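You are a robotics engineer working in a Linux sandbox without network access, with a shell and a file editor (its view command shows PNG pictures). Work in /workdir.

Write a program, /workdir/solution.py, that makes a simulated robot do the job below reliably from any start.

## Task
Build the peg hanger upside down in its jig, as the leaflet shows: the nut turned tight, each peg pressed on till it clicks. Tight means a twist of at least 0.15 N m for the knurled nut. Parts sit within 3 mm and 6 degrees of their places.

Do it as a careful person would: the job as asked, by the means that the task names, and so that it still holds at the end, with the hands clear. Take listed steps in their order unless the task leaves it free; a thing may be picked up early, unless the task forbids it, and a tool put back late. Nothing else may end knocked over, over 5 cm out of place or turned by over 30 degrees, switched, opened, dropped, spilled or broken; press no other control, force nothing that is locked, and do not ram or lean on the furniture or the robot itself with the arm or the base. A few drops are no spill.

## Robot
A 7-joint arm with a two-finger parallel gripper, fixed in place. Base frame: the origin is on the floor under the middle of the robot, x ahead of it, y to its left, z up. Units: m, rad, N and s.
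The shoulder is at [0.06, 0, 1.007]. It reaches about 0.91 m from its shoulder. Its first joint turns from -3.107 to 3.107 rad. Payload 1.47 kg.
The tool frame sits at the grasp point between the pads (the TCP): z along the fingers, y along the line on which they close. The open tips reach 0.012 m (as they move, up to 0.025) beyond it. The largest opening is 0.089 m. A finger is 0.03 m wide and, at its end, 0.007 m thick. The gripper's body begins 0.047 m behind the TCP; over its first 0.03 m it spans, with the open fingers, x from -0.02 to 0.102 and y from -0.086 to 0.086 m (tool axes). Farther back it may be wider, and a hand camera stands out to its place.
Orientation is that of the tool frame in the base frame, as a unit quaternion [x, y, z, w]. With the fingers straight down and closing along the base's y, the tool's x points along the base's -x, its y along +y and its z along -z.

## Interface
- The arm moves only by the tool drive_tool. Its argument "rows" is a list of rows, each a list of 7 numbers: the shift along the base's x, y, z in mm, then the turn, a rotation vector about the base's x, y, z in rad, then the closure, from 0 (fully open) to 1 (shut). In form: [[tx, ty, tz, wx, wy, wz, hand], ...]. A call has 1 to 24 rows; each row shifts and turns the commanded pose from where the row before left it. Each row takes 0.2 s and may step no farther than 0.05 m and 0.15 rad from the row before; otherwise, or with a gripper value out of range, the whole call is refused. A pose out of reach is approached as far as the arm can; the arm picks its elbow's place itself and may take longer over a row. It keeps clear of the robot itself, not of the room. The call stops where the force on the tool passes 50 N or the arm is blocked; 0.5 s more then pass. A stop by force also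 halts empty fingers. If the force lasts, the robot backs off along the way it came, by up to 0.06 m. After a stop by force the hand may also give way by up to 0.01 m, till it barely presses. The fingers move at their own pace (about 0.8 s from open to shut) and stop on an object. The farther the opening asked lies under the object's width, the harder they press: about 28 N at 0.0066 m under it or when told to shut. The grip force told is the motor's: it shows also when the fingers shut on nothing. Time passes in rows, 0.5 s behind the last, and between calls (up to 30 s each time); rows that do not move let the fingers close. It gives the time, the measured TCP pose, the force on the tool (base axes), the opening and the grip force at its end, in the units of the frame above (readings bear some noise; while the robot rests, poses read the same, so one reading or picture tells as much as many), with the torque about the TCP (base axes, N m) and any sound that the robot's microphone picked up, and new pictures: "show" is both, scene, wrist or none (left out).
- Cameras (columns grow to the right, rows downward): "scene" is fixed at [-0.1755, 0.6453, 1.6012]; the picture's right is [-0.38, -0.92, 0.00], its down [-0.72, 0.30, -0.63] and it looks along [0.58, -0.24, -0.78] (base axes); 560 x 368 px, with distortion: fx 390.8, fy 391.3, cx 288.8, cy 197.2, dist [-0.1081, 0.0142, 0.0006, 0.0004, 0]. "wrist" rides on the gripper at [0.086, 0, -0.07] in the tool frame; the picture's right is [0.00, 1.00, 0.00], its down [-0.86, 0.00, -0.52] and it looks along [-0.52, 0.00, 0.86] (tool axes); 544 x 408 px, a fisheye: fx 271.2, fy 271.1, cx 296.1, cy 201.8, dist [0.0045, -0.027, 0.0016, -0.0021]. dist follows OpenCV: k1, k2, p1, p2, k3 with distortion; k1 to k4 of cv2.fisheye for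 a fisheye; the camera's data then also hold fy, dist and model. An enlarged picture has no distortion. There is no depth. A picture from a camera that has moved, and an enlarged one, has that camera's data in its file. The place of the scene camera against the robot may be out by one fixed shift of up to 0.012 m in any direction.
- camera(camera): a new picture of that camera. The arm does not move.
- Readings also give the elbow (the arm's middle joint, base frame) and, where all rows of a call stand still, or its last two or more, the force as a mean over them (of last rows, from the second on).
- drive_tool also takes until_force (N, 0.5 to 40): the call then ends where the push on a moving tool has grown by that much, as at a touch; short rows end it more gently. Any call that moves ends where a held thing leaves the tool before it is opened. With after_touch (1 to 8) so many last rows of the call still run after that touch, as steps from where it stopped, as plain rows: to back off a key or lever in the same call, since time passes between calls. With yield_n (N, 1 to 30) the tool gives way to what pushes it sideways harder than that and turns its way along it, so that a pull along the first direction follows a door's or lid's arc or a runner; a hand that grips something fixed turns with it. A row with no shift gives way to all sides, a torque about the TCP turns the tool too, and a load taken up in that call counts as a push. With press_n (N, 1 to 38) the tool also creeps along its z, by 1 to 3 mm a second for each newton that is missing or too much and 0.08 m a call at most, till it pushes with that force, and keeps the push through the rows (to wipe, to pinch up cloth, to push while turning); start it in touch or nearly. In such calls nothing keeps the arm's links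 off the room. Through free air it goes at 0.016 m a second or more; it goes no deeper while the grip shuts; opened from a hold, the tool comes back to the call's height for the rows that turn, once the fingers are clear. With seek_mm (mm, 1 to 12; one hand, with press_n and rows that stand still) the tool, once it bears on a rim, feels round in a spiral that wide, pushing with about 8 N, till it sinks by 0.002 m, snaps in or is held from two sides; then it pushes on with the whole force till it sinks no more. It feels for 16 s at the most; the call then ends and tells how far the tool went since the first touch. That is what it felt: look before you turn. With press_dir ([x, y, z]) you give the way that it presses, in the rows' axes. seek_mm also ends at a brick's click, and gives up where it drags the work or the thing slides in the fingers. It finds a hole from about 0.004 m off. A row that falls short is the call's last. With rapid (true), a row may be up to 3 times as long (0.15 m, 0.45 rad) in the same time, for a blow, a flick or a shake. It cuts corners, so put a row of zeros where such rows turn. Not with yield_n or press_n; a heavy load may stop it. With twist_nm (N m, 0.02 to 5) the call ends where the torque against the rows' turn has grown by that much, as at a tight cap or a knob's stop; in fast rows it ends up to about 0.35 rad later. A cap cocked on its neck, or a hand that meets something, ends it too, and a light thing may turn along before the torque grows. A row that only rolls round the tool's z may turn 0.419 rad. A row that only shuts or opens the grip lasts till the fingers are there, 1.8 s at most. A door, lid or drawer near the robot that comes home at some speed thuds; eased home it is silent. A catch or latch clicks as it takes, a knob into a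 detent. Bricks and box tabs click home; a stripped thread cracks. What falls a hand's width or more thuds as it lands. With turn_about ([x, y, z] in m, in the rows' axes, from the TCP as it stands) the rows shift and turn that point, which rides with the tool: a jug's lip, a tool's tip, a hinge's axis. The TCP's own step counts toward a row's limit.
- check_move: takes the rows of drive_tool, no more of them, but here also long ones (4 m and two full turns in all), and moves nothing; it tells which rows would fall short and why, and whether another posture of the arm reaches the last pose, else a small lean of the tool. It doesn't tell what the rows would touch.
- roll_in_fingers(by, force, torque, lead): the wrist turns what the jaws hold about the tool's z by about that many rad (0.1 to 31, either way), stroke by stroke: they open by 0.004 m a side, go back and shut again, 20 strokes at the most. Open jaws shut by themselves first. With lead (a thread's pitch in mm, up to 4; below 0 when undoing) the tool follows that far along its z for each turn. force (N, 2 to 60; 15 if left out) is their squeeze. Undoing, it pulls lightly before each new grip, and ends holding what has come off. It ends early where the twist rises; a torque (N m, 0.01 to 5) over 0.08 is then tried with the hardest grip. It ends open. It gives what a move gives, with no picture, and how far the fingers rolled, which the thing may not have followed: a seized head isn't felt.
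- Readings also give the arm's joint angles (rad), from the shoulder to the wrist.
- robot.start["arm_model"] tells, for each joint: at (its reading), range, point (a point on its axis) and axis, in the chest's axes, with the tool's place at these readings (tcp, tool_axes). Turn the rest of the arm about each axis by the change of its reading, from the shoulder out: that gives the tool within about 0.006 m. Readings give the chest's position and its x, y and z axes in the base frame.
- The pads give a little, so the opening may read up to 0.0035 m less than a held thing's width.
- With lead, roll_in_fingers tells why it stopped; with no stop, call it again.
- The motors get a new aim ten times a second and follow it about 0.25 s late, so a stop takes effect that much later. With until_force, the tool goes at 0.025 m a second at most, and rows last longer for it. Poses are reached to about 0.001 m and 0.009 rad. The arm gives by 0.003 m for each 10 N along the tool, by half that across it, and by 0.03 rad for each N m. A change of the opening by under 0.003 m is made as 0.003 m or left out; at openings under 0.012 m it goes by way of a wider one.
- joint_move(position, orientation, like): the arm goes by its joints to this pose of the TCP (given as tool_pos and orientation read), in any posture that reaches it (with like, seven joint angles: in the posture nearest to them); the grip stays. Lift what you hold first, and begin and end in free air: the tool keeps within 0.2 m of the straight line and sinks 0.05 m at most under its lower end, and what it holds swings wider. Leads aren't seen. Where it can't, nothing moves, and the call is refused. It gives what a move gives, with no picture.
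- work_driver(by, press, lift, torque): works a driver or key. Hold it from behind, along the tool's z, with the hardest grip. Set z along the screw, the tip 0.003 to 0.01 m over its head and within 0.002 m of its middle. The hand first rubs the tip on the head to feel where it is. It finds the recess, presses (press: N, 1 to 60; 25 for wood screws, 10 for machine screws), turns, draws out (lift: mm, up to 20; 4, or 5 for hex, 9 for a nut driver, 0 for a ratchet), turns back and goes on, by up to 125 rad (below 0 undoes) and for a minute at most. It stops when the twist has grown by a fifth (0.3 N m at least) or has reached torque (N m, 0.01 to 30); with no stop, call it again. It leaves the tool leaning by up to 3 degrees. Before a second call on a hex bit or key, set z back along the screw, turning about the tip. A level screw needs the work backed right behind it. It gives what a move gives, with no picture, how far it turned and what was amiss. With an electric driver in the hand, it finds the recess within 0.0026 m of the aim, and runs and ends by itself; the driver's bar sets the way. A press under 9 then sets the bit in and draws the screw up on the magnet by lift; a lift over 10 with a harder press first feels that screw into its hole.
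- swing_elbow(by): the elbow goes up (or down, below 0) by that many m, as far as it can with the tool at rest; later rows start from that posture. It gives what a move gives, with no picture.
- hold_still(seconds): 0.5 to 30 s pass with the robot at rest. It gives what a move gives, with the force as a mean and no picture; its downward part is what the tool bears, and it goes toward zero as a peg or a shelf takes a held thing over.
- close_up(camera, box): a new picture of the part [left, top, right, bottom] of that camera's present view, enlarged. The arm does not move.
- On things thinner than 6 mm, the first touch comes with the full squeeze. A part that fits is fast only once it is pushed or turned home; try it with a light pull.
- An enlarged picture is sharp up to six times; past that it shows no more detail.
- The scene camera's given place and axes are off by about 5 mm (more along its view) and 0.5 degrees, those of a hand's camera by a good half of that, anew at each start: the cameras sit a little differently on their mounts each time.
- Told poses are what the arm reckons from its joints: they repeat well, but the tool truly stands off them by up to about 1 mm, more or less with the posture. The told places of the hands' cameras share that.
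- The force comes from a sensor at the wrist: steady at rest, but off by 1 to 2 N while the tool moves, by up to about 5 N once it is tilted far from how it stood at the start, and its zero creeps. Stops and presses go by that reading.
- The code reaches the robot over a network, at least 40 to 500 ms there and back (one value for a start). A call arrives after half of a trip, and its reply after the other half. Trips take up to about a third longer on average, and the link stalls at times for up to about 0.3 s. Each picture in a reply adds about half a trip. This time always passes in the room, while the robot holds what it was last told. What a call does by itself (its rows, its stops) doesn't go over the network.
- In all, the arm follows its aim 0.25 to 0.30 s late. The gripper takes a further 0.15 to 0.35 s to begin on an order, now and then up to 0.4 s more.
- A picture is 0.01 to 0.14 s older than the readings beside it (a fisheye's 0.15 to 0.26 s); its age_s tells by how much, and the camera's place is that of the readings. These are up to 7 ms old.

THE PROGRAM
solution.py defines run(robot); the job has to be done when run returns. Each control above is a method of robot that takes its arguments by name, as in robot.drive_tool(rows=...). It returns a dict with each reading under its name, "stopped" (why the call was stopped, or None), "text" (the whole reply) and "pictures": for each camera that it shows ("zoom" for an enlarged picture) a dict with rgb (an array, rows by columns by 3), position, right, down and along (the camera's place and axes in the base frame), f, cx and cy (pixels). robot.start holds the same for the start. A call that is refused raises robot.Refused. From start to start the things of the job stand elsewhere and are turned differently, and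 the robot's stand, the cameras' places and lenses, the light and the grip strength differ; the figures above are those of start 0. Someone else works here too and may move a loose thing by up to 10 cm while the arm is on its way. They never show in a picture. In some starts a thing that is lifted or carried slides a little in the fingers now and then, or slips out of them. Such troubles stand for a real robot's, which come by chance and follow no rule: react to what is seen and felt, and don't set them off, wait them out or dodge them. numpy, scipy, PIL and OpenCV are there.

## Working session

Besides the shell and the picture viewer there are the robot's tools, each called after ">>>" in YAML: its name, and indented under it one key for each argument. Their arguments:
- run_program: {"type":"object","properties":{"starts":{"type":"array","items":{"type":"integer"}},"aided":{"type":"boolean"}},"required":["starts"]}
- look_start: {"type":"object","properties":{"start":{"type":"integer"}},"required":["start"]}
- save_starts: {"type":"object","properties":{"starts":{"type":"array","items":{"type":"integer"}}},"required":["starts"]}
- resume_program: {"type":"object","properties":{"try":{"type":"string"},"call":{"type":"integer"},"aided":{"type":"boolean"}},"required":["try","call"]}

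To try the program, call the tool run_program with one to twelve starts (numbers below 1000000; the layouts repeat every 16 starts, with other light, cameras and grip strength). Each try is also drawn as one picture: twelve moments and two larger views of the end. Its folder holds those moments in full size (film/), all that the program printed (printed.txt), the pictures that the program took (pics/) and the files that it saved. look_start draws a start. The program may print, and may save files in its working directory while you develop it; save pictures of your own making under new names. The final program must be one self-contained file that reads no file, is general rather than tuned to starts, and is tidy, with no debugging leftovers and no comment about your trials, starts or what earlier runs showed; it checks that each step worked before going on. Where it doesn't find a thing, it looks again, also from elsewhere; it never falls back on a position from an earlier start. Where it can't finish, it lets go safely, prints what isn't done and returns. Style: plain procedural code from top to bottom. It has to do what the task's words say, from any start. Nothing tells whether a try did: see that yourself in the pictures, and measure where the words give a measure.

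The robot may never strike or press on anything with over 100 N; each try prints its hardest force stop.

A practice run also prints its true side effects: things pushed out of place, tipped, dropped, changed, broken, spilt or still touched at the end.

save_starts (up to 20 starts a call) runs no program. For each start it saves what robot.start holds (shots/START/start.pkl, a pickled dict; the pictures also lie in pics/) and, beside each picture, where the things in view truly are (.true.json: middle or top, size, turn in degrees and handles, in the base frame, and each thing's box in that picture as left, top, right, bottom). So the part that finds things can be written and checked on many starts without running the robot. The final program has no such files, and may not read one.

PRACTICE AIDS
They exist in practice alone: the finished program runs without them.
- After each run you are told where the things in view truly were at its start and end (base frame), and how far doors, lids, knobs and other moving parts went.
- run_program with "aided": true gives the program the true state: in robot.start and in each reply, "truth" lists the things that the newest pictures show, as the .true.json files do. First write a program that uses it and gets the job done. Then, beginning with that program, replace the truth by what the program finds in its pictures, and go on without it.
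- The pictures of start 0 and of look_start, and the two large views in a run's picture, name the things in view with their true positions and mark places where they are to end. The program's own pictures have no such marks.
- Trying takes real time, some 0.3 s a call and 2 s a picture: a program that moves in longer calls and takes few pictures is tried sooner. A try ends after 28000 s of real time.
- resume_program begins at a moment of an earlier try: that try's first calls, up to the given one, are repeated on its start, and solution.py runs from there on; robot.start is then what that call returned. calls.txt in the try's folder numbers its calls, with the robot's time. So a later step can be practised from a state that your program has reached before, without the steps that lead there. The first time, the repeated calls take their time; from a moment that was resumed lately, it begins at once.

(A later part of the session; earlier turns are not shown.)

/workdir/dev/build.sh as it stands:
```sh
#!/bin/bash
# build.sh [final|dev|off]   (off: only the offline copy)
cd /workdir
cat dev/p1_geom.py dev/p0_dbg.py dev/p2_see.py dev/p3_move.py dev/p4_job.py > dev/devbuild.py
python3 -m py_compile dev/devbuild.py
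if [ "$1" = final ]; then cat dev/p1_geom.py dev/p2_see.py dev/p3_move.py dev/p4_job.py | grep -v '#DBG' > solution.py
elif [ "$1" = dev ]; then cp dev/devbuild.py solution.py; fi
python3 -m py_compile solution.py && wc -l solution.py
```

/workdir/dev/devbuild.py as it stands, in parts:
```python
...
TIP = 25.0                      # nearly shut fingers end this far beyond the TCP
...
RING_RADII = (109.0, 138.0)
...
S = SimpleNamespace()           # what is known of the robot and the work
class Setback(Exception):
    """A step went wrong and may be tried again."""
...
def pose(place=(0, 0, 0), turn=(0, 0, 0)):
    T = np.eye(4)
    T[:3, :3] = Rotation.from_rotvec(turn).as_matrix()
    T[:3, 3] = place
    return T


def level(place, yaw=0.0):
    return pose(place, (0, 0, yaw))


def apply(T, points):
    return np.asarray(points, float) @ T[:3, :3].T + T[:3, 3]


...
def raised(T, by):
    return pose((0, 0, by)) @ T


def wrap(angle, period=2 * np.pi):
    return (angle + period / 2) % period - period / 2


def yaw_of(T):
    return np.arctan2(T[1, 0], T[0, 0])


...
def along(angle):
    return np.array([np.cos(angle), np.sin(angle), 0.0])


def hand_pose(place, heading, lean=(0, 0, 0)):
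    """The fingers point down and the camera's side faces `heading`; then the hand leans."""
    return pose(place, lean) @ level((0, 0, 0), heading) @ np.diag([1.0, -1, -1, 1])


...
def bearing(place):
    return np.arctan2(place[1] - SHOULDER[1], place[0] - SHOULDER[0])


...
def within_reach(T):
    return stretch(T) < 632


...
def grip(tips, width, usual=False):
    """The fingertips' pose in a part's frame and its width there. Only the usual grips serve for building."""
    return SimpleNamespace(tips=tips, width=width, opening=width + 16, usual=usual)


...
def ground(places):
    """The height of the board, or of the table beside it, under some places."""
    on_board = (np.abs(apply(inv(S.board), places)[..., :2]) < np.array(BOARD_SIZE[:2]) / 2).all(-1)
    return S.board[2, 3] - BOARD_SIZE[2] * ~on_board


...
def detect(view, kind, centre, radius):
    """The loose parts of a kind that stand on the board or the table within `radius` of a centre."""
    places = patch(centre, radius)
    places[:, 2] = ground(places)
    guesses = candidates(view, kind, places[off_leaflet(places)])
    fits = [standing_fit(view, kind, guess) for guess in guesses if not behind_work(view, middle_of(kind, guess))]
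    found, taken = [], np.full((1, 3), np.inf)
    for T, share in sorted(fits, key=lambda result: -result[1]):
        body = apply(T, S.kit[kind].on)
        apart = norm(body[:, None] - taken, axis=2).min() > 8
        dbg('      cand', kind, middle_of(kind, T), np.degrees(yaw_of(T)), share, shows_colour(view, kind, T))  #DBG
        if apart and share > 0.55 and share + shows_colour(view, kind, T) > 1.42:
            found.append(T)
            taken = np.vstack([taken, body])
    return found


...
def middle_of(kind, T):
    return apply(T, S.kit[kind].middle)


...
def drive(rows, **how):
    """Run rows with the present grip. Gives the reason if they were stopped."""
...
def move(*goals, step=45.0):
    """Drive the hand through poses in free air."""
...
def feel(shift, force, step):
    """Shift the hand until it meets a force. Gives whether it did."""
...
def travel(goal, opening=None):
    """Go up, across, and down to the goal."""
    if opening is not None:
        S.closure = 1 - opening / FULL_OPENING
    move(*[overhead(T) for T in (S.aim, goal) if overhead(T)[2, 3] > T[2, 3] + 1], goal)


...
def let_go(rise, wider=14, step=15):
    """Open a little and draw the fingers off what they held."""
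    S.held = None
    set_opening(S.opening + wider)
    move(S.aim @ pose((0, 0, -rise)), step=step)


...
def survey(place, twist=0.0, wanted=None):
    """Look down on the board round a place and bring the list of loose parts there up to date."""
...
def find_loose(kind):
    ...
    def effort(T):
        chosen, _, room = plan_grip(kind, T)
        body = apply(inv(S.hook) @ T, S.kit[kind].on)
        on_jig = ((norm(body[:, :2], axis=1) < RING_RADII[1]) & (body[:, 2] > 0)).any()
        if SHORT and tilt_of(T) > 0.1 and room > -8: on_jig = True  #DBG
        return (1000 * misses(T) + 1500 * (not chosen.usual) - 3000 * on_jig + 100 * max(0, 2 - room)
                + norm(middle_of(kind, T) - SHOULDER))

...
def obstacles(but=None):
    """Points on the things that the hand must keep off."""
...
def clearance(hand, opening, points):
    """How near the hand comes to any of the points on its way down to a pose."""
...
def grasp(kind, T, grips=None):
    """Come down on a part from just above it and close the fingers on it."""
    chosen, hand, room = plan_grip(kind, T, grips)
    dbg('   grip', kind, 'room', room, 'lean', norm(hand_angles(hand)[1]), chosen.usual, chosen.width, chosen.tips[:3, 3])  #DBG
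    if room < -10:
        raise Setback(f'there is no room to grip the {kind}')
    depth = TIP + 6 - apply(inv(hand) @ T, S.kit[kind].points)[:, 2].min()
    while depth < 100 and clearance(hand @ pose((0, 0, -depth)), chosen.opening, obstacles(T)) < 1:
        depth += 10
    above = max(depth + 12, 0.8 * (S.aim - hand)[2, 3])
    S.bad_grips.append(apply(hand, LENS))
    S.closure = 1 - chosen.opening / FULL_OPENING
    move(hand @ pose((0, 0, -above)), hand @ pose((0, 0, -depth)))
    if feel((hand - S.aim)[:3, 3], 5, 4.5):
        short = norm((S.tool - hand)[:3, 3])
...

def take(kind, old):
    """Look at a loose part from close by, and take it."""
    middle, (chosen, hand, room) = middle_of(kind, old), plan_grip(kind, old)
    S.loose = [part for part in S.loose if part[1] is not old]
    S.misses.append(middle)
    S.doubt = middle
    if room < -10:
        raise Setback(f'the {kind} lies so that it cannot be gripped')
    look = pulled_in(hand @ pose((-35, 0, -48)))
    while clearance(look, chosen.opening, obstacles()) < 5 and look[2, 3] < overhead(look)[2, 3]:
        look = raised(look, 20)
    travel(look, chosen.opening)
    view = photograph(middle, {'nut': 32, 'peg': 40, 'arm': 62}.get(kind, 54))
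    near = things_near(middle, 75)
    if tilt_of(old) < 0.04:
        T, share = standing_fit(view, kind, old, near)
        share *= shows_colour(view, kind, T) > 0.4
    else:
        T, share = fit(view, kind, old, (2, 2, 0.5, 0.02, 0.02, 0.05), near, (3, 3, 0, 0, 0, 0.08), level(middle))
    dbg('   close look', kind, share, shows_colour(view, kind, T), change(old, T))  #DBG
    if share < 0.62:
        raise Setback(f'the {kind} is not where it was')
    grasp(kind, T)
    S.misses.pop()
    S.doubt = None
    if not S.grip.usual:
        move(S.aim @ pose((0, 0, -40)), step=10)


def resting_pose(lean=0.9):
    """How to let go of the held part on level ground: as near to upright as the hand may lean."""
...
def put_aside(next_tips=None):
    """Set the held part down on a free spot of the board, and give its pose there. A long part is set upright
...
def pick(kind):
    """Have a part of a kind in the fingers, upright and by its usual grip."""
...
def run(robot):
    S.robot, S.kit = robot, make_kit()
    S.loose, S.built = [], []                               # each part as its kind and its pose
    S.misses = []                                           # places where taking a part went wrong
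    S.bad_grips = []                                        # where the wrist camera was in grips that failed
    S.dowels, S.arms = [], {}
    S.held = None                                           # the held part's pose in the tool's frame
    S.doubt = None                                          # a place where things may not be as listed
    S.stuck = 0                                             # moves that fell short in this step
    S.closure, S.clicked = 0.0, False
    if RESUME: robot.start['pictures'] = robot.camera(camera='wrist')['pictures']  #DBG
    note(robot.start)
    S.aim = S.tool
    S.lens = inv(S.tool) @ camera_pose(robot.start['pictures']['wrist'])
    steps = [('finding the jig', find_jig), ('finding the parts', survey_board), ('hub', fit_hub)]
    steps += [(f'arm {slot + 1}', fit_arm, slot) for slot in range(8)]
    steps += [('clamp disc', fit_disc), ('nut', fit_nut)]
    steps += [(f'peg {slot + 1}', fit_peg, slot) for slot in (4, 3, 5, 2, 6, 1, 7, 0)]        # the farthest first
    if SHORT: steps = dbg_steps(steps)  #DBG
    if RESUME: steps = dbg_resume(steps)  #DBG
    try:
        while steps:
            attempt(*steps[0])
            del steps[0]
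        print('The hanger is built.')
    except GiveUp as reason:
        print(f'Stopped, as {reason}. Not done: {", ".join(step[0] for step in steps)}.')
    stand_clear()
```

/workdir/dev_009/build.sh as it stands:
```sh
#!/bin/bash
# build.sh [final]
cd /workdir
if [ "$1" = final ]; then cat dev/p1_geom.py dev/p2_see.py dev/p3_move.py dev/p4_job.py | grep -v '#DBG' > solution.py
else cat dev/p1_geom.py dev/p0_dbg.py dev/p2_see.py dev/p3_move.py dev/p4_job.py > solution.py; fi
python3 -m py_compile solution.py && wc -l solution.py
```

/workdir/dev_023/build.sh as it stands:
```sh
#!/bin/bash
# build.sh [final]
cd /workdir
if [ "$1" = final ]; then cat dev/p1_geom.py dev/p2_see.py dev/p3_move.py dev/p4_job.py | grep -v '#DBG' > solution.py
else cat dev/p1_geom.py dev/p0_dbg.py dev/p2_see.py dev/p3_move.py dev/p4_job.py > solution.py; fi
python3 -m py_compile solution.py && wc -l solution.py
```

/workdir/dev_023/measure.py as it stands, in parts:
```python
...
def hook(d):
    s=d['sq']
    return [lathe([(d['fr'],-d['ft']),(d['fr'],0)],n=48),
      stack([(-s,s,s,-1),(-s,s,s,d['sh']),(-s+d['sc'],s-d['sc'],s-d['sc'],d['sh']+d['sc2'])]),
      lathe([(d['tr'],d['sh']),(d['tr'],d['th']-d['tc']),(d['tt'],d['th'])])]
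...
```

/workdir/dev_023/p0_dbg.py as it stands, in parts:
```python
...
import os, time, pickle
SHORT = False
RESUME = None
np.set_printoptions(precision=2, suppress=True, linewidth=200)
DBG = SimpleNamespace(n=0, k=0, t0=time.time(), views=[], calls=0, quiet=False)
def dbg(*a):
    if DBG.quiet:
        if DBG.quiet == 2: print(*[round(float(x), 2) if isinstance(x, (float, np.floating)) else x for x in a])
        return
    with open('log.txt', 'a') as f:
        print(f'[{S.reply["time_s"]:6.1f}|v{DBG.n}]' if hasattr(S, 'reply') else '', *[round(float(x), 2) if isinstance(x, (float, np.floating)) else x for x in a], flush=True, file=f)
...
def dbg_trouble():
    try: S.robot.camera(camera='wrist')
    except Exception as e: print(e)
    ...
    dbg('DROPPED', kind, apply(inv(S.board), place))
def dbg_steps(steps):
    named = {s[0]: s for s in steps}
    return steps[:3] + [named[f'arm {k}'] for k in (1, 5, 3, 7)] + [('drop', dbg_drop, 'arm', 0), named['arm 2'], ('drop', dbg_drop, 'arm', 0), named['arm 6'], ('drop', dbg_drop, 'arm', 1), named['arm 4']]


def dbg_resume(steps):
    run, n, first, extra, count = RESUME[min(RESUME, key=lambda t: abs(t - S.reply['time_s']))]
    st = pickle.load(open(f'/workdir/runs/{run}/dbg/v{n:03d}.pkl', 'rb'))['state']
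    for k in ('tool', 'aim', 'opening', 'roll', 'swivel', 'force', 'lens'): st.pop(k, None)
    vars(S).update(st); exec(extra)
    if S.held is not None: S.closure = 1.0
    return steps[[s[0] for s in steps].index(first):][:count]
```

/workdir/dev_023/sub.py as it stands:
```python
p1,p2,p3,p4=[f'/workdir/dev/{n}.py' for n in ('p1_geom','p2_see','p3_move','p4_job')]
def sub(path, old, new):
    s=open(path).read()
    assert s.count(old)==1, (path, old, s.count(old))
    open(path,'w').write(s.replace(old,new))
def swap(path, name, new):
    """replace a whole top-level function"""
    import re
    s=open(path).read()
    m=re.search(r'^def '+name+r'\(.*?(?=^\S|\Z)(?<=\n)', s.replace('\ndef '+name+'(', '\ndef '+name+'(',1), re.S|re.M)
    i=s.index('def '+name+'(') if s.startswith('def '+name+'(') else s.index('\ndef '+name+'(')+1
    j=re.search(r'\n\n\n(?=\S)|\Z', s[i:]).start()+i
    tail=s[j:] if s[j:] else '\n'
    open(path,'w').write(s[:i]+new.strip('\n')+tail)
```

View /workdir/pics/a.png

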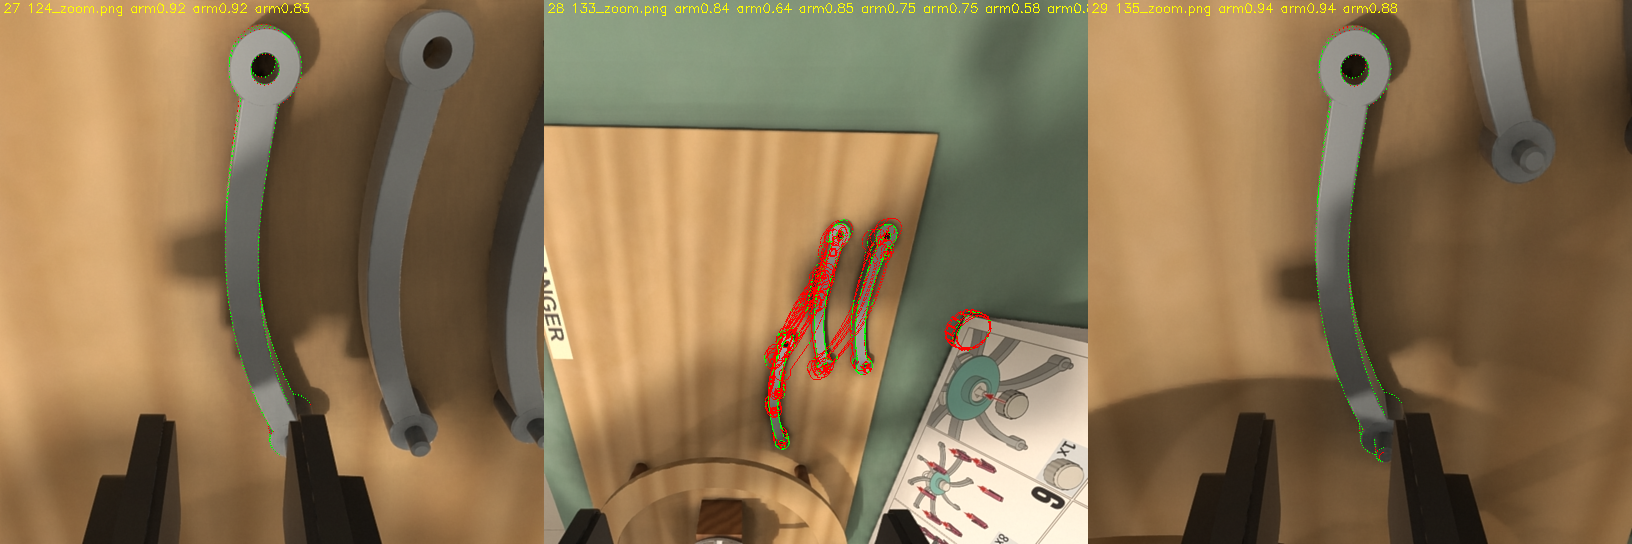

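```bash
cd /workdir; cp -r dev dev_030; cd dev; python3 - <<'E'
from sub import *
sub(p4,'''def take(kind, old):
''','''def from_hook(places):
    return norm((places - S.hook[:3, 3])[..., :2], axis=-1)


def under_ring(kind, T):
    """The points of a part that lie under the jig's ring or nearly so."""
    points = apply(T, S.kit[kind].points)
    return points[(points[:, 2] < S.hook[2, 3] - 10) & (np.abs(from_hook(points) - np.mean(RING_RADII)) < 19)]


def way_out(kind, T, hand):
    """The level shift of the hand that best brings a part from under the ring to a free spot of the board."""
    def merit(shift):
        gap = from_hook(body + shift).min() - RING_RADII[1]
        room = min(norm((body + shift)[:, None] - points, axis=2).min(), clearance(pose(shift) @ hand, 30, points))
        drop = S.board[2, 3] - ground(body + shift).mean()
        return min(gap, 12) + 2 * min(room, 10) - 3 * drop - 0.05 * norm(shift)

    points, body = obstacles(), apply(T, S.kit[kind].points[::12])
    out = np.arctan2(*(hand - S.hook)[1::-1, 3])
    return max((length * along(out + a) for length in range(10, 101, 10) for a in np.linspace(-0.9, 0.9, 7)), key=merit)


def drag_out(kind, T):
    """Set the shut fingers on what juts out of a part that lies under the ring, and drag it into the open.
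    Gives whether there was room for that."""
    points = apply(T, S.kit[kind].points)
    jutting = points[from_hook(points) > RING_RADII[1] + 9]
    if not len(jutting) or not len(under_ring(kind, T)):
        return False
    out = np.arctan2(*(jutting.mean(0) - S.hook[:3, 3])[1::-1])
    place = np.r_[(S.hook[:3, 3] + (RING_RADII[1] + 22) * along(out))[:2], jutting[:, 2].max() + TIP]
    hands = [hand for hand in (hand_pose(place, out), hand_pose(place, out + np.pi))
             if within_reach(hand) and clearance(hand, 0, obstacles()) > 0]
    dbg('   drag', kind, from_hook(middle_of(kind, T)), len(jutting), len(hands))  #DBG
    if not hands:
        return False
    hand = min(hands, key=twist_cost)
    shift = way_out(kind, T, hand)
    travel(raised(hand, 60), 0)
    if feel((0, 0, -66), 4, 3) and (S.tool - hand)[2, 3] < 6:
        dbg('   drag from', (S.tool - hand)[:3, 3], shift, S.force)  #DBG
        drive([[*shift / 20, 0, 0, 0]] * 20, press_n=6)
        dbg('   drag to', (S.tool - hand)[:3, 3], S.force)  #DBG
        dbg_trouble()  #DBG
        S.aim, S.doubt = S.tool, S.doubt + shift
    move(raised(S.aim, 30))
    return True


def lift_off():
    """Draw the held part back along the fingers, and then out sideways if it reaches under the ring."""
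    low = under_ring(S.kind, S.tool @ S.held)
    if len(low) and from_hook(S.tool[:3, 3]) > np.mean(RING_RADII):
        back = S.aim @ pose((0, 0, -min(26, S.hook[2, 3] - 10 - low[:, 2].max())))
        dbg('   slide out', (back - S.aim)[:3, 3], way_out(S.kind, back @ S.held, back))  #DBG
        move(back, pose(way_out(S.kind, back @ S.held, back)) @ back, step=10)
    elif not S.grip.usual:
        move(S.aim @ pose((0, 0, -40)), step=10)


def take(kind, old):
''')
sub(p4,'''    if room < -10:
        raise Setback(f'the {kind} lies so that it cannot be gripped')
''','''    if room < 1 and drag_out(kind, old):
        raise Setback(f'the {kind} lay under the ring')
    if room < -10:
        raise Setback(f'the {kind} lies so that it cannot be gripped')
''')
sub(p4,'''    if not S.grip.usual:
        move(S.aim @ pose((0, 0, -40)), step=10)


def resting_pose''','''    lift_off()


def resting_pose''')
sub(p4,"""        on_jig = ((norm(body[:, :2], axis=1) < RING_RADII[1]) & (body[:, 2] > 0)).any()
""","""        on_jig = ((from_hook(body) < RING_RADII[1]) & (body[:, 2] > S.hook[2, 3])).any()
""")
sub(p4,"body = apply(inv(S.hook) @ T, S.kit[kind].on)","body = apply(T, S.kit[kind].on)")
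sub(p4,"robot.start['pictures'] = robot.camera(camera='wrist')['pictures']  #DBG","robot.start['pictures'] = {**robot.camera(camera='wrist')['pictures'], **robot.camera(camera='scene')['pictures']}  #DBG")
sub(p4,"    if RESUME: steps = dbg_resume(steps)  #DBG","    if RESUME and RESUME != 'fresh': steps = dbg_resume(steps)  #DBG")
s=open('p0_dbg.py').read()
i=s.index('def dbg_steps'); j=s.index('def dbg_resume')
s=s[:i]+'''def dbg_shove(kind, r, angle, turn=0.0):
    """practice only: leave a part with its middle r from the hook, at an angle in the board's frame"""
    if S.tries: return
    S.misses = []
    pick(kind)
    out = yaw_of(S.board) + angle
    at = lambda r: level(S.board[:3, 3] + r * along(out), out + np.pi + turn) @ pose(-S.kit[kind].middle * (1, 1, 0))
    hand = lambda r: (at(r) @ inv(S.held)) if kind == 'arm' else hand_pose(S.board[:3, 3] + r * along(out) + (0, 0, S.held[2, 3]), out + np.pi * (abs(wrap(out - bearing(S.hook[:3, 3]))) > 1.6))
    first = max(r, 152 if kind == 'arm' else 163)
    far = first + (45 if kind == 'arm' else 25)
    travel(raised(hand(far), 26))
    move(raised(hand(first), 26), step=8)
    feel((0, 0, -30), 3, 2)
    let_go(48, 10, 6)
    if r < first:
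        size = {'hub': 42, 'disc': 42, 'nut': 16.5, 'arm': 57}[kind]
        h = lambda r: hand_pose(S.board[:3, 3] + (r + size + 15) * along(out) + (0, 0, TIP + 1.2), out + np.pi * (abs(wrap(out - bearing(S.hook[:3, 3]))) > 1.6))
        travel(raised(h(first + 5), 30), 0)
        move(h(first + 5), step=8)
        move(h(r), step=3)
        move(h(r + 5), raised(h(r + 5), 60), step=10)
    S.doubt = S.board[:3, 3] + r * along(out)
    dbg('SHOVED', kind, r, angle)
def dbg_steps(steps):
    named = {s[0]: s for s in steps}
    if SHORT == 'hub': return steps[:3]
    rng = np.random.default_rng(int(abs(S.tool[0, 3]) * 1000))
    return steps[:2] + [('shove', dbg_shove, 'hub', rng.choice([115, 128, 142, 168]), rng.uniform(0.35, 0.55)), named['hub'],
                        ('shove', dbg_shove, 'arm', rng.choice([135, 155, 170]), np.pi + rng.uniform(-0.4, 0.4), rng.uniform(-0.2, 0.2)), ('last', dbg_last), named['arm 1'],
                        ('shove', dbg_shove, 'disc', rng.choice([118, 135, 150, 170]), rng.uniform(0.35, 0.55)), ('disc', dbg_fetch, 'disc')]
def dbg_last():
    survey(S.doubt, wanted='arm')
    near = [p for p in S.loose if p[0] == 'arm' and from_hook(middle_of(*p)) < 200]
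    S.misses += [middle_of(*p) for p in S.loose if p[0] == 'arm' and from_hook(middle_of(*p)) > 200] * (3 if near else 0)
def dbg_fetch(kind):
    pick(kind); put_aside()


'''+s[j:]
s=s.replace("SHORT = False","SHORT = 'hub'").replace("RESUME = None","RESUME = 'fresh'")
open('p0_dbg.py','w').write(s)
E
./build.sh dev; sed -n 24,42p ../runs/023_start77/calls.txt
```

```text
1675 solution.py
24 70.1 s drive_tool
25 72.0 s drive_tool
26 74.3 s drive_tool
27 76.4 s drive_tool
28 77.5 s drive_tool
29 82.0 s drive_tool
30 82.4 s close_up
31 87.6 s drive_tool
32 88.0 s close_up
33 91.7 s drive_tool
34 93.7 s drive_tool
35 95.6 s drive_tool
36 97.3 s drive_tool
37 99.0 s drive_tool
38 101.3 s drive_tool
39 101.7 s close_up
40 109.3 s drive_tool
41 109.7 s close_up
42 113.8 s drive_tool
```

>>> resume_program:
  try: "023_start77"
  call: 38

```text
start 77: the program ran to its end; ended at 239 s after 45 calls; force stops 0; side effects: none; picture: runs/031_start77/film.png
truly, at the start (base frame, m): slotted hub middle [0.643, 0.364, 0.777], turned -45.0 degrees; curved hanger arm middle [0.321, 0.725, 0.772], turned -58.0 degrees; curved hanger arm middle [0.296, 0.7, 0.772], turned -58.0 degrees; curved hanger arm middle [0.271, 0.675, 0.772], turned -58.0 degrees; curved hanger arm middle [0.247, 0.651, 0.772], turned -58.0 degrees; curved hanger arm middle [0.222, 0.626, 0.772], turned -58.0 degrees; curved hanger arm middle [0.197, 0.601, 0.772], turned -58.0 degrees; curved hanger arm middle [0.172, 0.576, 0.772], turned -58.0 degrees; curved hanger arm middle [0.148, 0.552, 0.772], turned -58.0 degrees; clamp disc middle [0.712, 0.295, 0.769], turned -45.0 degrees; clothes peg middle [0.514, 0.281, 0.796], turned -45.0 degrees; clothes peg middle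 [0.549, 0.245, 0.796], turned -45.0 degrees; clothes peg middle [0.585, 0.21, 0.796], turned -45.0 degrees; clothes peg middle [0.62, 0.175, 0.796], turned -45.0 degrees; clothes peg middle [0.465, 0.231, 0.796], turned -45.0 degrees; clothes peg middle [0.5, 0.196, 0.796], turned -45.0 degrees
truly, at the end (base frame, m): slotted hub middle [0.413, 0.449, 0.836], turned -45.0 degrees; curved hanger arm middle [0.321, 0.725, 0.772], turned -58.0 degrees; curved hanger arm middle [0.296, 0.7, 0.772], turned -58.0 degrees; curved hanger arm middle [0.271, 0.675, 0.772], turned -58.0 degrees; curved hanger arm middle [0.247, 0.651, 0.772], turned -58.0 degrees; curved hanger arm middle [0.222, 0.626, 0.772], turned -58.0 degrees; curved hanger arm middle [0.197, 0.601, 0.772], turned -58.0 degrees; curved hanger arm middle [0.172, 0.576, 0.772], turned -58.0 degrees; curved hanger arm middle [0.148, 0.552, 0.772], turned -58.0 degrees; clamp disc middle [0.712, 0.295, 0.769], turned -45.0 degrees; clothes peg middle [0.514, 0.281, 0.796], turned -45.0 degrees; clothes peg middle [0.549, 0.245, 0.796], turned -45.0 degrees; clothes peg middle [0.585, 0.21, 0.796], turned -45.0 degrees; clothes peg middle [0.62, 0.175, 0.796], turned -45.0 degrees; clothes peg middle [0.465, 0.231, 0.796], turned -45.0 degrees; clothes peg middle [0.5, 0.196, 0.796], turned -45.0 degrees
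hub: the hub lay under the ring
The hanger is built.
```

```bash
cd /workdir; grep -v " cand " runs/031_start77/log.txt | tail -n +8 | cut -c1-250; ls runs/031_start77/pics | grep png | tr '\n' ' '; python3 - <<'E'
import cv2,numpy as np,glob
fs=sorted(glob.glob('runs/031_start77/pics/*.png'))[-10:]
ims=[cv2.resize(cv2.imread(f),(380,380)) for f in fs]
for i,f in zip(ims,fs): cv2.putText(i,f.split('/')[-1],(5,18),0,0.6,(0,255,255),2)
cv2.imwrite('pics/a.png',np.vstack([np.hstack(ims[:5]),np.hstack(ims[5:])]))
E
```

```text
[ 132.0|v6] == finding the parts 0
[ 141.2|v7] survey [('hub', 497.0, 350.0, 45), ('disc', 713.0, 294.0, 0), ('nut', 620.0, 269.0, -2), ('peg', 621.0, 174.0, 136), ('peg', 571.0, 125.0, 135), ('peg', 515.0, 282.0, 135), ('peg', 586.0, 210.0, 130), ('peg', 535.0, 161.0, 133), ('peg', 5
[ 163.8|v8] survey [('arm', 319.0, 721.0, -44), ('arm', 244.0, 647.0, -44), ('arm', 144.0, 549.0, -44), ('arm', 219.0, 622.0, -44), ('arm', 169.0, 573.0, -44), ('arm', 294.0, 696.0, -44), ('arm', 269.0, 672.0, -44), ('arm', 194.0, 598.0, -43)]
[ 163.8|v8] == hub 0
[ 163.8|v8]    drag hub 128.92 1344 2
[ 183.6|v8]    drag from [1.17 1.74 0.03] [ 76.96 -21.84   0.  ] [0.1 0.2 0.5]
[ 188.5|v8]    drag to [ 77.27 -19.26  -0.37] [-1.7  0.7  6.5]
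[ 192.1|v8]    MISS [-0.5 -1.5 -4.8] None
[ 192.1|v8] !! hub the hub lay under the ring
[ 192.1|v8] == hub 1
[ 199.6|v9] survey [('hub', 572.0, 329.0, 45), ('disc', 712.0, 294.0, 0), ('nut', 619.0, 269.0, 22), ('peg', 620.0, 174.0, 136), ('peg', 585.0, 210.0, 136), ('peg', 535.0, 160.0, 136), ('peg', 499.0, 196.0, 134), ('peg', 549.0, 246.0, 133), ('peg', 5
[ 214.6|v10]    close look hub 0.89 1.0 [ 0.2   0.28 -0.06 -0.01  0.    0.19]
[ 214.6|v10]    grip hub room 13.26 lean 0.0 True 26.0 [ 0.   0.  17.5]
[ 222.1|v10]    gripped 25.9 27.6 [-0.4  0.4  0.1]
[ 225.0|v11]    hold 0.88 [ 0.23  0.22  0.18 -0.08  0.06 -0.  ] slid 0.88 [ 0.25  0.22  0.16 -0.08  0.06 -0.  ] opening 25.9
[ 227.3|v11]    line_up miss [ 0.29  0.08 -0.  ]
[ 233.2|v11]    set_down gap 0.44 lateral [-0.49  0.12] force [-0.2  0.2  0.3] stopped in row 24: the force on the tool changed by as much as was asked; the commanded pose now lies on the row's line, as far along as the tool got
[ 236.4|v12]    placed hub 0.89 [0.71 0.17 0.86 0.03 0.1  0.06]
053_wrist.png 054_scene.png 057_zoom.png 060_zoom.png 063_zoom.png 065_zoom.png 068_zoom.png 070_zoom.png 075_zoom.png 079_zoom.png 085_wrist.png 088_wrist.png 092_zoom.png 095_zoom.png 100_zoom.png 106_zoom.png 
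```

View /workdir/pics/a.png

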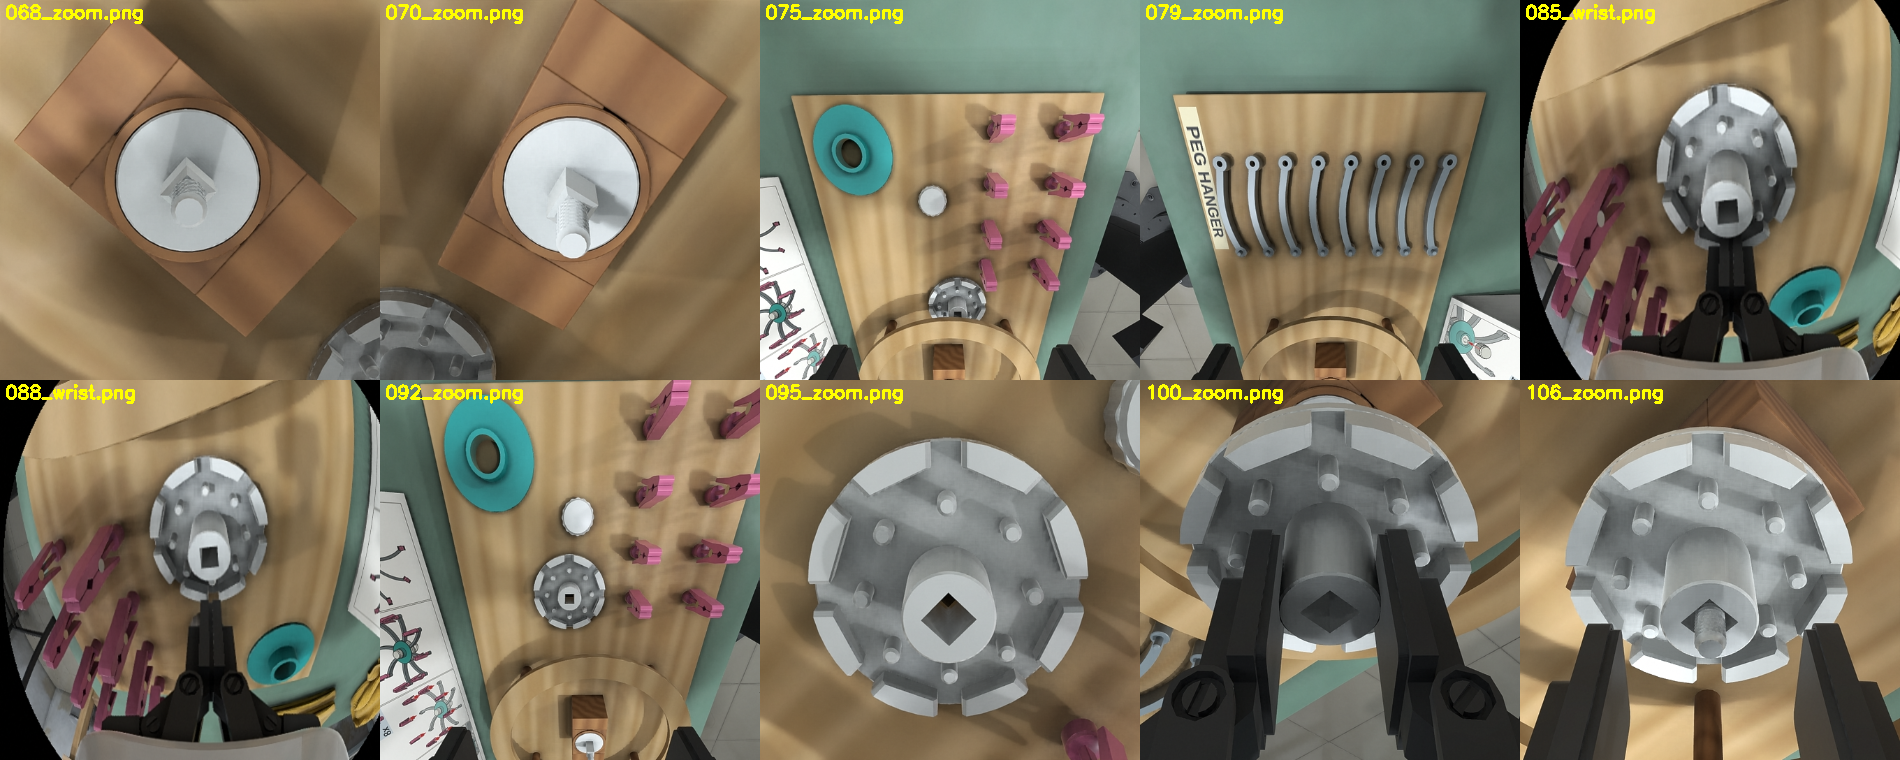

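```bash
cd /workdir/dev; sed -i "s/^SHORT = .*/SHORT = True/; s/^RESUME = .*/RESUME = None/" p0_dbg.py; ./build.sh dev
```

```text
1675 solution.py
```

>>> run_program:
  starts: [20,23,24,26,27,28]

```text
start 20: the program ran to its end; ended at 895 s after 286 calls; force stops 0; side effects: none; picture: runs/032_start20/film.png
truly, at the start (base frame, m): slotted hub middle [0.678, 0.329, 0.777], turned -45.0 degrees; curved hanger arm middle [0.356, 0.69, 0.772], turned -58.0 degrees; curved hanger arm middle [0.331, 0.665, 0.772], turned -58.0 degrees; curved hanger arm middle [0.307, 0.64, 0.772], turned -58.0 degrees; curved hanger arm middle [0.282, 0.615, 0.772], turned -58.0 degrees; curved hanger arm middle [0.257, 0.591, 0.772], turned -58.0 degrees; curved hanger arm middle [0.232, 0.566, 0.772], turned -58.0 degrees; curved hanger arm middle [0.208, 0.541, 0.772], turned -58.0 degrees; curved hanger arm middle [0.183, 0.516, 0.772], turned -58.0 degrees; clamp disc middle [0.747, 0.26, 0.769], turned -45.0 degrees; clothes peg middle [0.549, 0.245, 0.796], turned -45.0 degrees; clothes peg middle [0.585, 0.21, 0.796], turned -45.0 degrees; clothes peg middle [0.62, 0.175, 0.796], turned -45.0 degrees; clothes peg middle [0.655, 0.139, 0.796], turned -45.0 degrees; clothes peg middle [0.5, 0.196, 0.796], turned -45.0 degrees; clothes peg middle [0.535, 0.161, 0.796], turned -45.0 degrees
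truly, at the end (base frame, m): slotted hub middle [0.439, 0.422, 0.836], turned -135.0 degrees; curved hanger arm middle [0.32, 0.672, 0.772], turned -58.0 degrees; curved hanger arm middle [0.295, 0.647, 0.772], turned -58.0 degrees; curved hanger arm middle [0.27, 0.622, 0.772], turned -58.0 degrees; curved hanger arm middle [0.246, 0.597, 0.772], turned -58.0 degrees; curved hanger arm middle [0.221, 0.572, 0.772], turned -58.0 degrees; curved hanger arm middle [0.394, 0.361, 0.835], turned -136.0 degrees; curved hanger arm middle [0.331, 0.531, 0.78], turned -60.0 degrees; clamp disc middle [0.651, 0.32, 0.769], turned -49.0 degrees; clothes peg middle [0.541, 0.254, 0.796], turned -45.0 degrees; clothes peg middle [0.576, 0.219, 0.796], turned -45.0 degrees; clothes peg middle [0.612, 0.184, 0.796], turned -45.0 degrees; clothes peg middle [0.648, 0.149, 0.796], turned -45.0 degrees; clothes peg middle [0.492, 0.205, 0.796], turned -45.0 degrees; clothes peg middle [0.527, 0.169, 0.796], turned -45.0 degrees; clothes peg middle [0.563, 0.134, 0.796], turned -45.0 degrees
hub: the hub lay under the ring
arm 1: the arm lay under the ring
arm 1: the arm lay under the ring
arm 1: the arm is not where it was
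arm 1: the arm lay under the ring
shove: the arm did not get there (it fell short)
disc: the arm did not get there (it fell short)
disc: the disc lay under the ring
The hanger is built.

start 23: the program ran to its end; ended at 400 s after 146 calls; force stops 0; side effects: none; picture: runs/032_start23/film.png
truly, at the start (base frame, m): slotted hub middle [0.572, 0.293, 0.777], turned -45.0 degrees; curved hanger arm middle [0.25, 0.654, 0.772], turned -58.0 degrees; curved hanger arm middle [0.225, 0.629, 0.772], turned -58.0 degrees; curved hanger arm middle [0.201, 0.605, 0.772], turned -58.0 degrees; curved hanger arm middle [0.176, 0.58, 0.772], turned -58.0 degrees; curved hanger arm middle [0.151, 0.555, 0.772], turned -58.0 degrees; curved hanger arm middle [0.126, 0.53, 0.772], turned -58.0 degrees; curved hanger arm middle [0.102, 0.506, 0.772], turned -58.0 degrees; curved hanger arm middle [0.077, 0.481, 0.772], turned -58.0 degrees; clamp disc middle [0.641, 0.224, 0.769], turned -45.0 degrees; clothes peg middle [0.443, 0.21, 0.796], turned -45.0 degrees; clothes peg middle [0.479, 0.175, 0.796], turned -45.0 degrees; clothes peg middle [0.514, 0.139, 0.796], turned -45.0 degrees; clothes peg middle [0.549, 0.104, 0.796], turned -45.0 degrees; clothes peg middle [0.394, 0.161, 0.796], turned -45.0 degrees; clothes peg middle [0.429, 0.125, 0.796], turned -45.0 degrees
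truly, at the end (base frame, m): slotted hub middle [0.344, 0.378, 0.836], turned -45.0 degrees; curved hanger arm middle [0.25, 0.654, 0.772], turned -58.0 degrees; curved hanger arm middle [0.225, 0.629, 0.772], turned -58.0 degrees; curved hanger arm middle [0.201, 0.605, 0.772], turned -58.0 degrees; curved hanger arm middle [0.176, 0.58, 0.772], turned -58.0 degrees; curved hanger arm middle [0.151, 0.555, 0.772], turned -58.0 degrees; curved hanger arm middle [0.126, 0.53, 0.772], turned -58.0 degrees; curved hanger arm middle [0.301, 0.318, 0.835], turned -136.0 degrees; curved hanger arm middle [0.216, 0.447, 0.772], turned -54.0 degrees; clamp disc middle [0.583, 0.279, 0.769], turned -143.0 degrees; clothes peg middle [0.443, 0.21, 0.796], turned -45.0 degrees; clothes peg middle [0.479, 0.175, 0.796], turned -45.0 degrees; clothes peg middle [0.514, 0.139, 0.796], turned -45.0 degrees; clothes peg middle [0.549, 0.104, 0.796], turned -45.0 degrees; clothes peg middle [0.394, 0.161, 0.796], turned -45.0 degrees; clothes peg middle [0.429, 0.125, 0.796], turned -45.0 degrees
hub: the hub lay under the ring
disc: the disc lay under the ring
The hanger is built.

start 24: the program ran to its end; ended at 502 s after 171 calls; force stops 1, the hardest at 50 N; side effects: none; picture: runs/032_start24/film.png
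truly, at the start (base frame, m): slotted hub middle [0.562, -0.197, 0.777], turned -90.0 degrees; curved hanger arm middle [0.589, 0.286, 0.772], turned -103.0 degrees; curved hanger arm middle [0.554, 0.286, 0.772], turned -103.0 degrees; curved hanger arm middle [0.519, 0.286, 0.772], turned -103.0 degrees; curved hanger arm middle [0.484, 0.286, 0.772], turned -103.0 degrees; curved hanger arm middle [0.449, 0.286, 0.772], turned -103.0 degrees; curved hanger arm middle [0.414, 0.286, 0.772], turned -103.0 degrees; curved hanger arm middle [0.379, 0.286, 0.772], turned -103.0 degrees; curved hanger arm middle [0.344, 0.286, 0.772], turned -103.0 degrees; clamp disc middle [0.562, -0.295, 0.769], turned -90.0 degrees; clothes peg middle [0.412, -0.165, 0.796], turned -90.0 degrees; clothes peg middle [0.412, -0.215, 0.796], turned -90.0 degrees; clothes peg middle [0.412, -0.265, 0.796], turned -90.0 degrees; clothes peg middle [0.412, -0.315, 0.796], turned -90.0 degrees; clothes peg middle [0.342, -0.165, 0.796], turned -90.0 degrees; clothes peg middle [0.342, -0.215, 0.796], turned -90.0 degrees
truly, at the end (base frame, m): slotted hub middle [0.461, 0.026, 0.836], turned 179.0 degrees; curved hanger arm middle [0.589, 0.286, 0.772], turned -103.0 degrees; curved hanger arm middle [0.554, 0.286, 0.772], turned -103.0 degrees; curved hanger arm middle [0.519, 0.286, 0.772], turned -103.0 degrees; curved hanger arm middle [0.484, 0.286, 0.772], turned -103.0 degrees; curved hanger arm middle [0.449, 0.286, 0.772], turned -103.0 degrees; curved hanger arm middle [0.414, 0.286, 0.772], turned -103.0 degrees; curved hanger arm middle [0.379, 0.286, 0.772], turned -103.0 degrees; curved hanger arm middle [0.387, 0.014, 0.835], turned 180.0 degrees; clamp disc middle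 [0.537, -0.184, 0.769], turned -143.0 degrees; clothes peg middle [0.412, -0.164, 0.796], turned -90.0 degrees; clothes peg middle [0.412, -0.214, 0.796], turned -90.0 degrees; clothes peg middle [0.412, -0.264, 0.796], turned -90.0 degrees; clothes peg middle [0.412, -0.314, 0.796], turned -90.0 degrees; clothes peg middle [0.342, -0.164, 0.796], turned -90.0 degrees; clothes peg middle [0.342, -0.214, 0.796], turned -90.0 degrees
shove: the hub is not where it was
hub: the hub lay under the ring
hub: the hub cannot be made out in the fingers
hub: the hub cannot be made out in the fingers
arm 1: the arm did not get there (stopped in row 3: the force on the tool passed its limit at 50 N (the readings are from after the stop); the commanded pose is now the measured one)
disc: the disc lay under the ring
The hanger is built.

start 26: the program ran to its end; ended at 434 s after 157 calls; force stops 1, the hardest at 50 N; side effects: none; picture: runs/032_start26/film.png
truly, at the start (base frame, m): slotted hub middle [0.607, 0.329, 0.777], turned -45.0 degrees; curved hanger arm middle [0.285, 0.69, 0.772], turned -58.0 degrees; curved hanger arm middle [0.261, 0.665, 0.772], turned -58.0 degrees; curved hanger arm middle [0.236, 0.64, 0.772], turned -58.0 degrees; curved hanger arm middle [0.211, 0.615, 0.772], turned -58.0 degrees; curved hanger arm middle [0.186, 0.591, 0.772], turned -58.0 degrees; curved hanger arm middle [0.162, 0.566, 0.772], turned -58.0 degrees; curved hanger arm middle [0.137, 0.541, 0.772], turned -58.0 degrees; curved hanger arm middle [0.112, 0.516, 0.772], turned -58.0 degrees; clamp disc middle [0.677, 0.26, 0.769], turned -45.0 degrees; clothes peg middle [0.479, 0.245, 0.796], turned -45.0 degrees; clothes peg middle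 [0.514, 0.21, 0.796], turned -45.0 degrees; clothes peg middle [0.549, 0.175, 0.796], turned -45.0 degrees; clothes peg middle [0.585, 0.139, 0.796], turned -45.0 degrees; clothes peg middle [0.429, 0.196, 0.796], turned -45.0 degrees; clothes peg middle [0.465, 0.161, 0.796], turned -45.0 degrees
truly, at the end (base frame, m): slotted hub middle [0.379, 0.414, 0.836], turned -135.0 degrees; curved hanger arm middle [0.137, 0.541, 0.772], turned -58.0 degrees; curved hanger arm middle [0.335, 0.353, 0.835], turned -136.0 degrees; clamp disc middle [0.581, 0.321, 0.769], turned -106.0 degrees; clothes peg middle [0.479, 0.245, 0.796], turned -45.0 degrees; clothes peg middle [0.514, 0.21, 0.796], turned -45.0 degrees; clothes peg middle [0.55, 0.174, 0.796], turned -45.0 degrees; clothes peg middle [0.585, 0.139, 0.796], turned -45.0 degrees; clothes peg middle [0.429, 0.195, 0.796], turned -45.0 degrees; clothes peg middle [0.465, 0.16, 0.796], turned -45.0 degrees; clothes peg middle [0.5, 0.125, 0.796], turned -45.0 degrees; clothes peg middle [0.535, 0.089, 0.796], turned -45.0 degrees; knurled nut middle [0.583, 0.234, 0.769], turned -45.0 degrees; peg hanger jig board middle [0.379, 0.413, 0.782], turned -45.0 degrees; peg hanger leaflet middle [0.597, 0.633, 0.873], turned -54.0 degrees; folded yellow t-shirt middle [0.874, 0.137, 0.771], turned -44.0 degrees
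arm 1: the arm did not get there (stopped in row 3: the force on the tool passed its limit at 50 N (the readings are from after the stop); the commanded pose is now the measured one)
disc: the disc lay under the ring
The hanger is built.

start 27: the program ran to its end; ended at 3325 s after 1094 calls; force stops 0; side effects: none; picture: runs/032_start27/film.png
truly, at the start (base frame, m): slotted hub middle [0.572, 0.293, 0.777], turned -45.0 degrees; curved hanger arm middle [0.25, 0.654, 0.772], turned -58.0 degrees; curved hanger arm middle [0.225, 0.629, 0.772], turned -58.0 degrees; curved hanger arm middle [0.201, 0.605, 0.772], turned -58.0 degrees; curved hanger arm middle [0.176, 0.58, 0.772], turned -58.0 degrees; curved hanger arm middle [0.151, 0.555, 0.772], turned -58.0 degrees; curved hanger arm middle [0.126, 0.53, 0.772], turned -58.0 degrees; curved hanger arm middle [0.102, 0.506, 0.772], turned -58.0 degrees; curved hanger arm middle [0.077, 0.481, 0.772], turned -58.0 degrees; clamp disc middle [0.641, 0.224, 0.769], turned -45.0 degrees; clothes peg middle [0.443, 0.21, 0.796], turned -45.0 degrees; clothes peg middle [0.479, 0.175, 0.796], turned -45.0 degrees; clothes peg middle [0.514, 0.139, 0.796], turned -45.0 degrees; clothes peg middle [0.549, 0.104, 0.796], turned -45.0 degrees; clothes peg middle [0.394, 0.161, 0.796], turned -45.0 degrees; clothes peg middle [0.429, 0.125, 0.796], turned -45.0 degrees
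truly, at the end (base frame, m): slotted hub middle [0.343, 0.379, 0.836], turned -45.0 degrees; curved hanger arm middle [0.25, 0.654, 0.772], turned -58.0 degrees; curved hanger arm middle [0.225, 0.629, 0.772], turned -58.0 degrees; curved hanger arm middle [0.201, 0.605, 0.772], turned -58.0 degrees; curved hanger arm middle [0.176, 0.58, 0.772], turned -58.0 degrees; curved hanger arm middle [0.151, 0.555, 0.772], turned -58.0 degrees; curved hanger arm middle [0.126, 0.531, 0.772], turned -58.0 degrees; curved hanger arm middle [0.102, 0.506, 0.772], turned -58.0 degrees; curved hanger arm middle [0.528, 0.254, 0.774], turned -170.0 degrees; clamp disc middle [0.641, 0.224, 0.769], turned -45.0 degrees; clothes peg middle [0.443, 0.21, 0.796], turned -45.0 degrees; clothes peg middle [0.479, 0.175, 0.796], turned -45.0 degrees; clothes peg middle [0.514, 0.139, 0.796], turned -45.0 degrees; clothes peg middle [0.549, 0.104, 0.796], turned -45.0 degrees; clothes peg middle [0.394, 0.161, 0.796], turned -45.0 degrees; clothes peg middle [0.429, 0.125, 0.796], turned -45.0 degrees
arm 1: the arm does not stay upright
arm 1: the arm does not stay upright
arm 1: the arm does not stay upright
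arm 1: the arm does not stay upright
arm 1: the arm does not stay upright
arm 1: the arm does not stay upright
arm 1: the arm does not stay upright
arm 1: the arm does not stay upright
arm 1: the arm does not stay upright
Stopped, as arm 1 went wrong again and again. Not done: arm 1, shove, disc.

start 28: the program crashed; ended at 257 s after 83 calls; force stops 0; side effects: hanger arm5 is still touched; picture: runs/032_start28/film.png
truly, at the start (base frame, m): slotted hub middle [0.643, 0.223, 0.777], turned -45.0 degrees; curved hanger arm middle [0.321, 0.583, 0.772], turned -58.0 degrees; curved hanger arm middle [0.296, 0.559, 0.772], turned -58.0 degrees; curved hanger arm middle [0.271, 0.534, 0.772], turned -58.0 degrees; curved hanger arm middle [0.247, 0.509, 0.772], turned -58.0 degrees; curved hanger arm middle [0.222, 0.484, 0.772], turned -58.0 degrees; curved hanger arm middle [0.197, 0.46, 0.772], turned -58.0 degrees; curved hanger arm middle [0.172, 0.435, 0.772], turned -58.0 degrees; curved hanger arm middle [0.148, 0.41, 0.772], turned -58.0 degrees; clamp disc middle [0.712, 0.153, 0.769], turned -45.0 degrees; clothes peg middle [0.514, 0.139, 0.796], turned -45.0 degrees; clothes peg middle [0.549, 0.104, 0.796], turned -45.0 degrees; clothes peg middle [0.585, 0.069, 0.796], turned -45.0 degrees; clothes peg middle [0.62, 0.033, 0.796], turned -45.0 degrees; clothes peg middle [0.465, 0.09, 0.796], turned -45.0 degrees; clothes peg middle [0.5, 0.054, 0.796], turned -45.0 degrees
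truly, at the end (base frame, m): slotted hub middle [0.413, 0.308, 0.836], turned -134.0 degrees; curved hanger arm middle [0.321, 0.583, 0.772], turned -58.0 degrees; curved hanger arm middle [0.296, 0.559, 0.772], turned -58.0 degrees; curved hanger arm middle [0.271, 0.534, 0.772], turned -58.0 degrees; curved hanger arm middle [0.247, 0.509, 0.772], turned -58.0 degrees; curved hanger arm middle [0.224, 0.487, 0.772], turned -58.0 degrees; curved hanger arm middle [0.197, 0.46, 0.772], turned -58.0 degrees; curved hanger arm middle [0.172, 0.435, 0.772], turned -58.0 degrees; curved hanger arm middle [0.304, 0.411, 0.772], turned -46.0 degrees; clamp disc middle [0.712, 0.153, 0.769], turned -45.0 degrees; clothes peg middle [0.514, 0.139, 0.796], turned -45.0 degrees; clothes peg middle [0.549, 0.104, 0.796], turned -45.0 degrees; clothes peg middle [0.585, 0.069, 0.796], turned -45.0 degrees; clothes peg middle [0.62, 0.033, 0.796], turned -45.0 degrees; clothes peg middle [0.465, 0.09, 0.796], turned -45.0 degrees; clothes peg middle [0.5, 0.054, 0.796], turned -45.0 degrees
hub: the hub lay under the ring
shove: the arm did not get there (it fell short)
Traceback (most recent call last):
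  File "solution.py", line 1670, in run
    attempt(*steps[0])
    ~~~~~~~^^^^^^^^^^^
  File "solution.py", line 1624, in attempt
    step(*args)
    ~~~~^^^^^^^
  File "solution.py", line 401, in dbg_last
    survey(S.doubt, wanted='arm')
    ~~~~~~^^^^^^^^^^^^^^^^^^^^^^^
  File "solution.py", line 1057, in survey
    centre = np.r_[place[:2], S.board[2, 3]]
                   ~~~~~^^^^
TypeError: 'NoneType' object is not subscriptable
```

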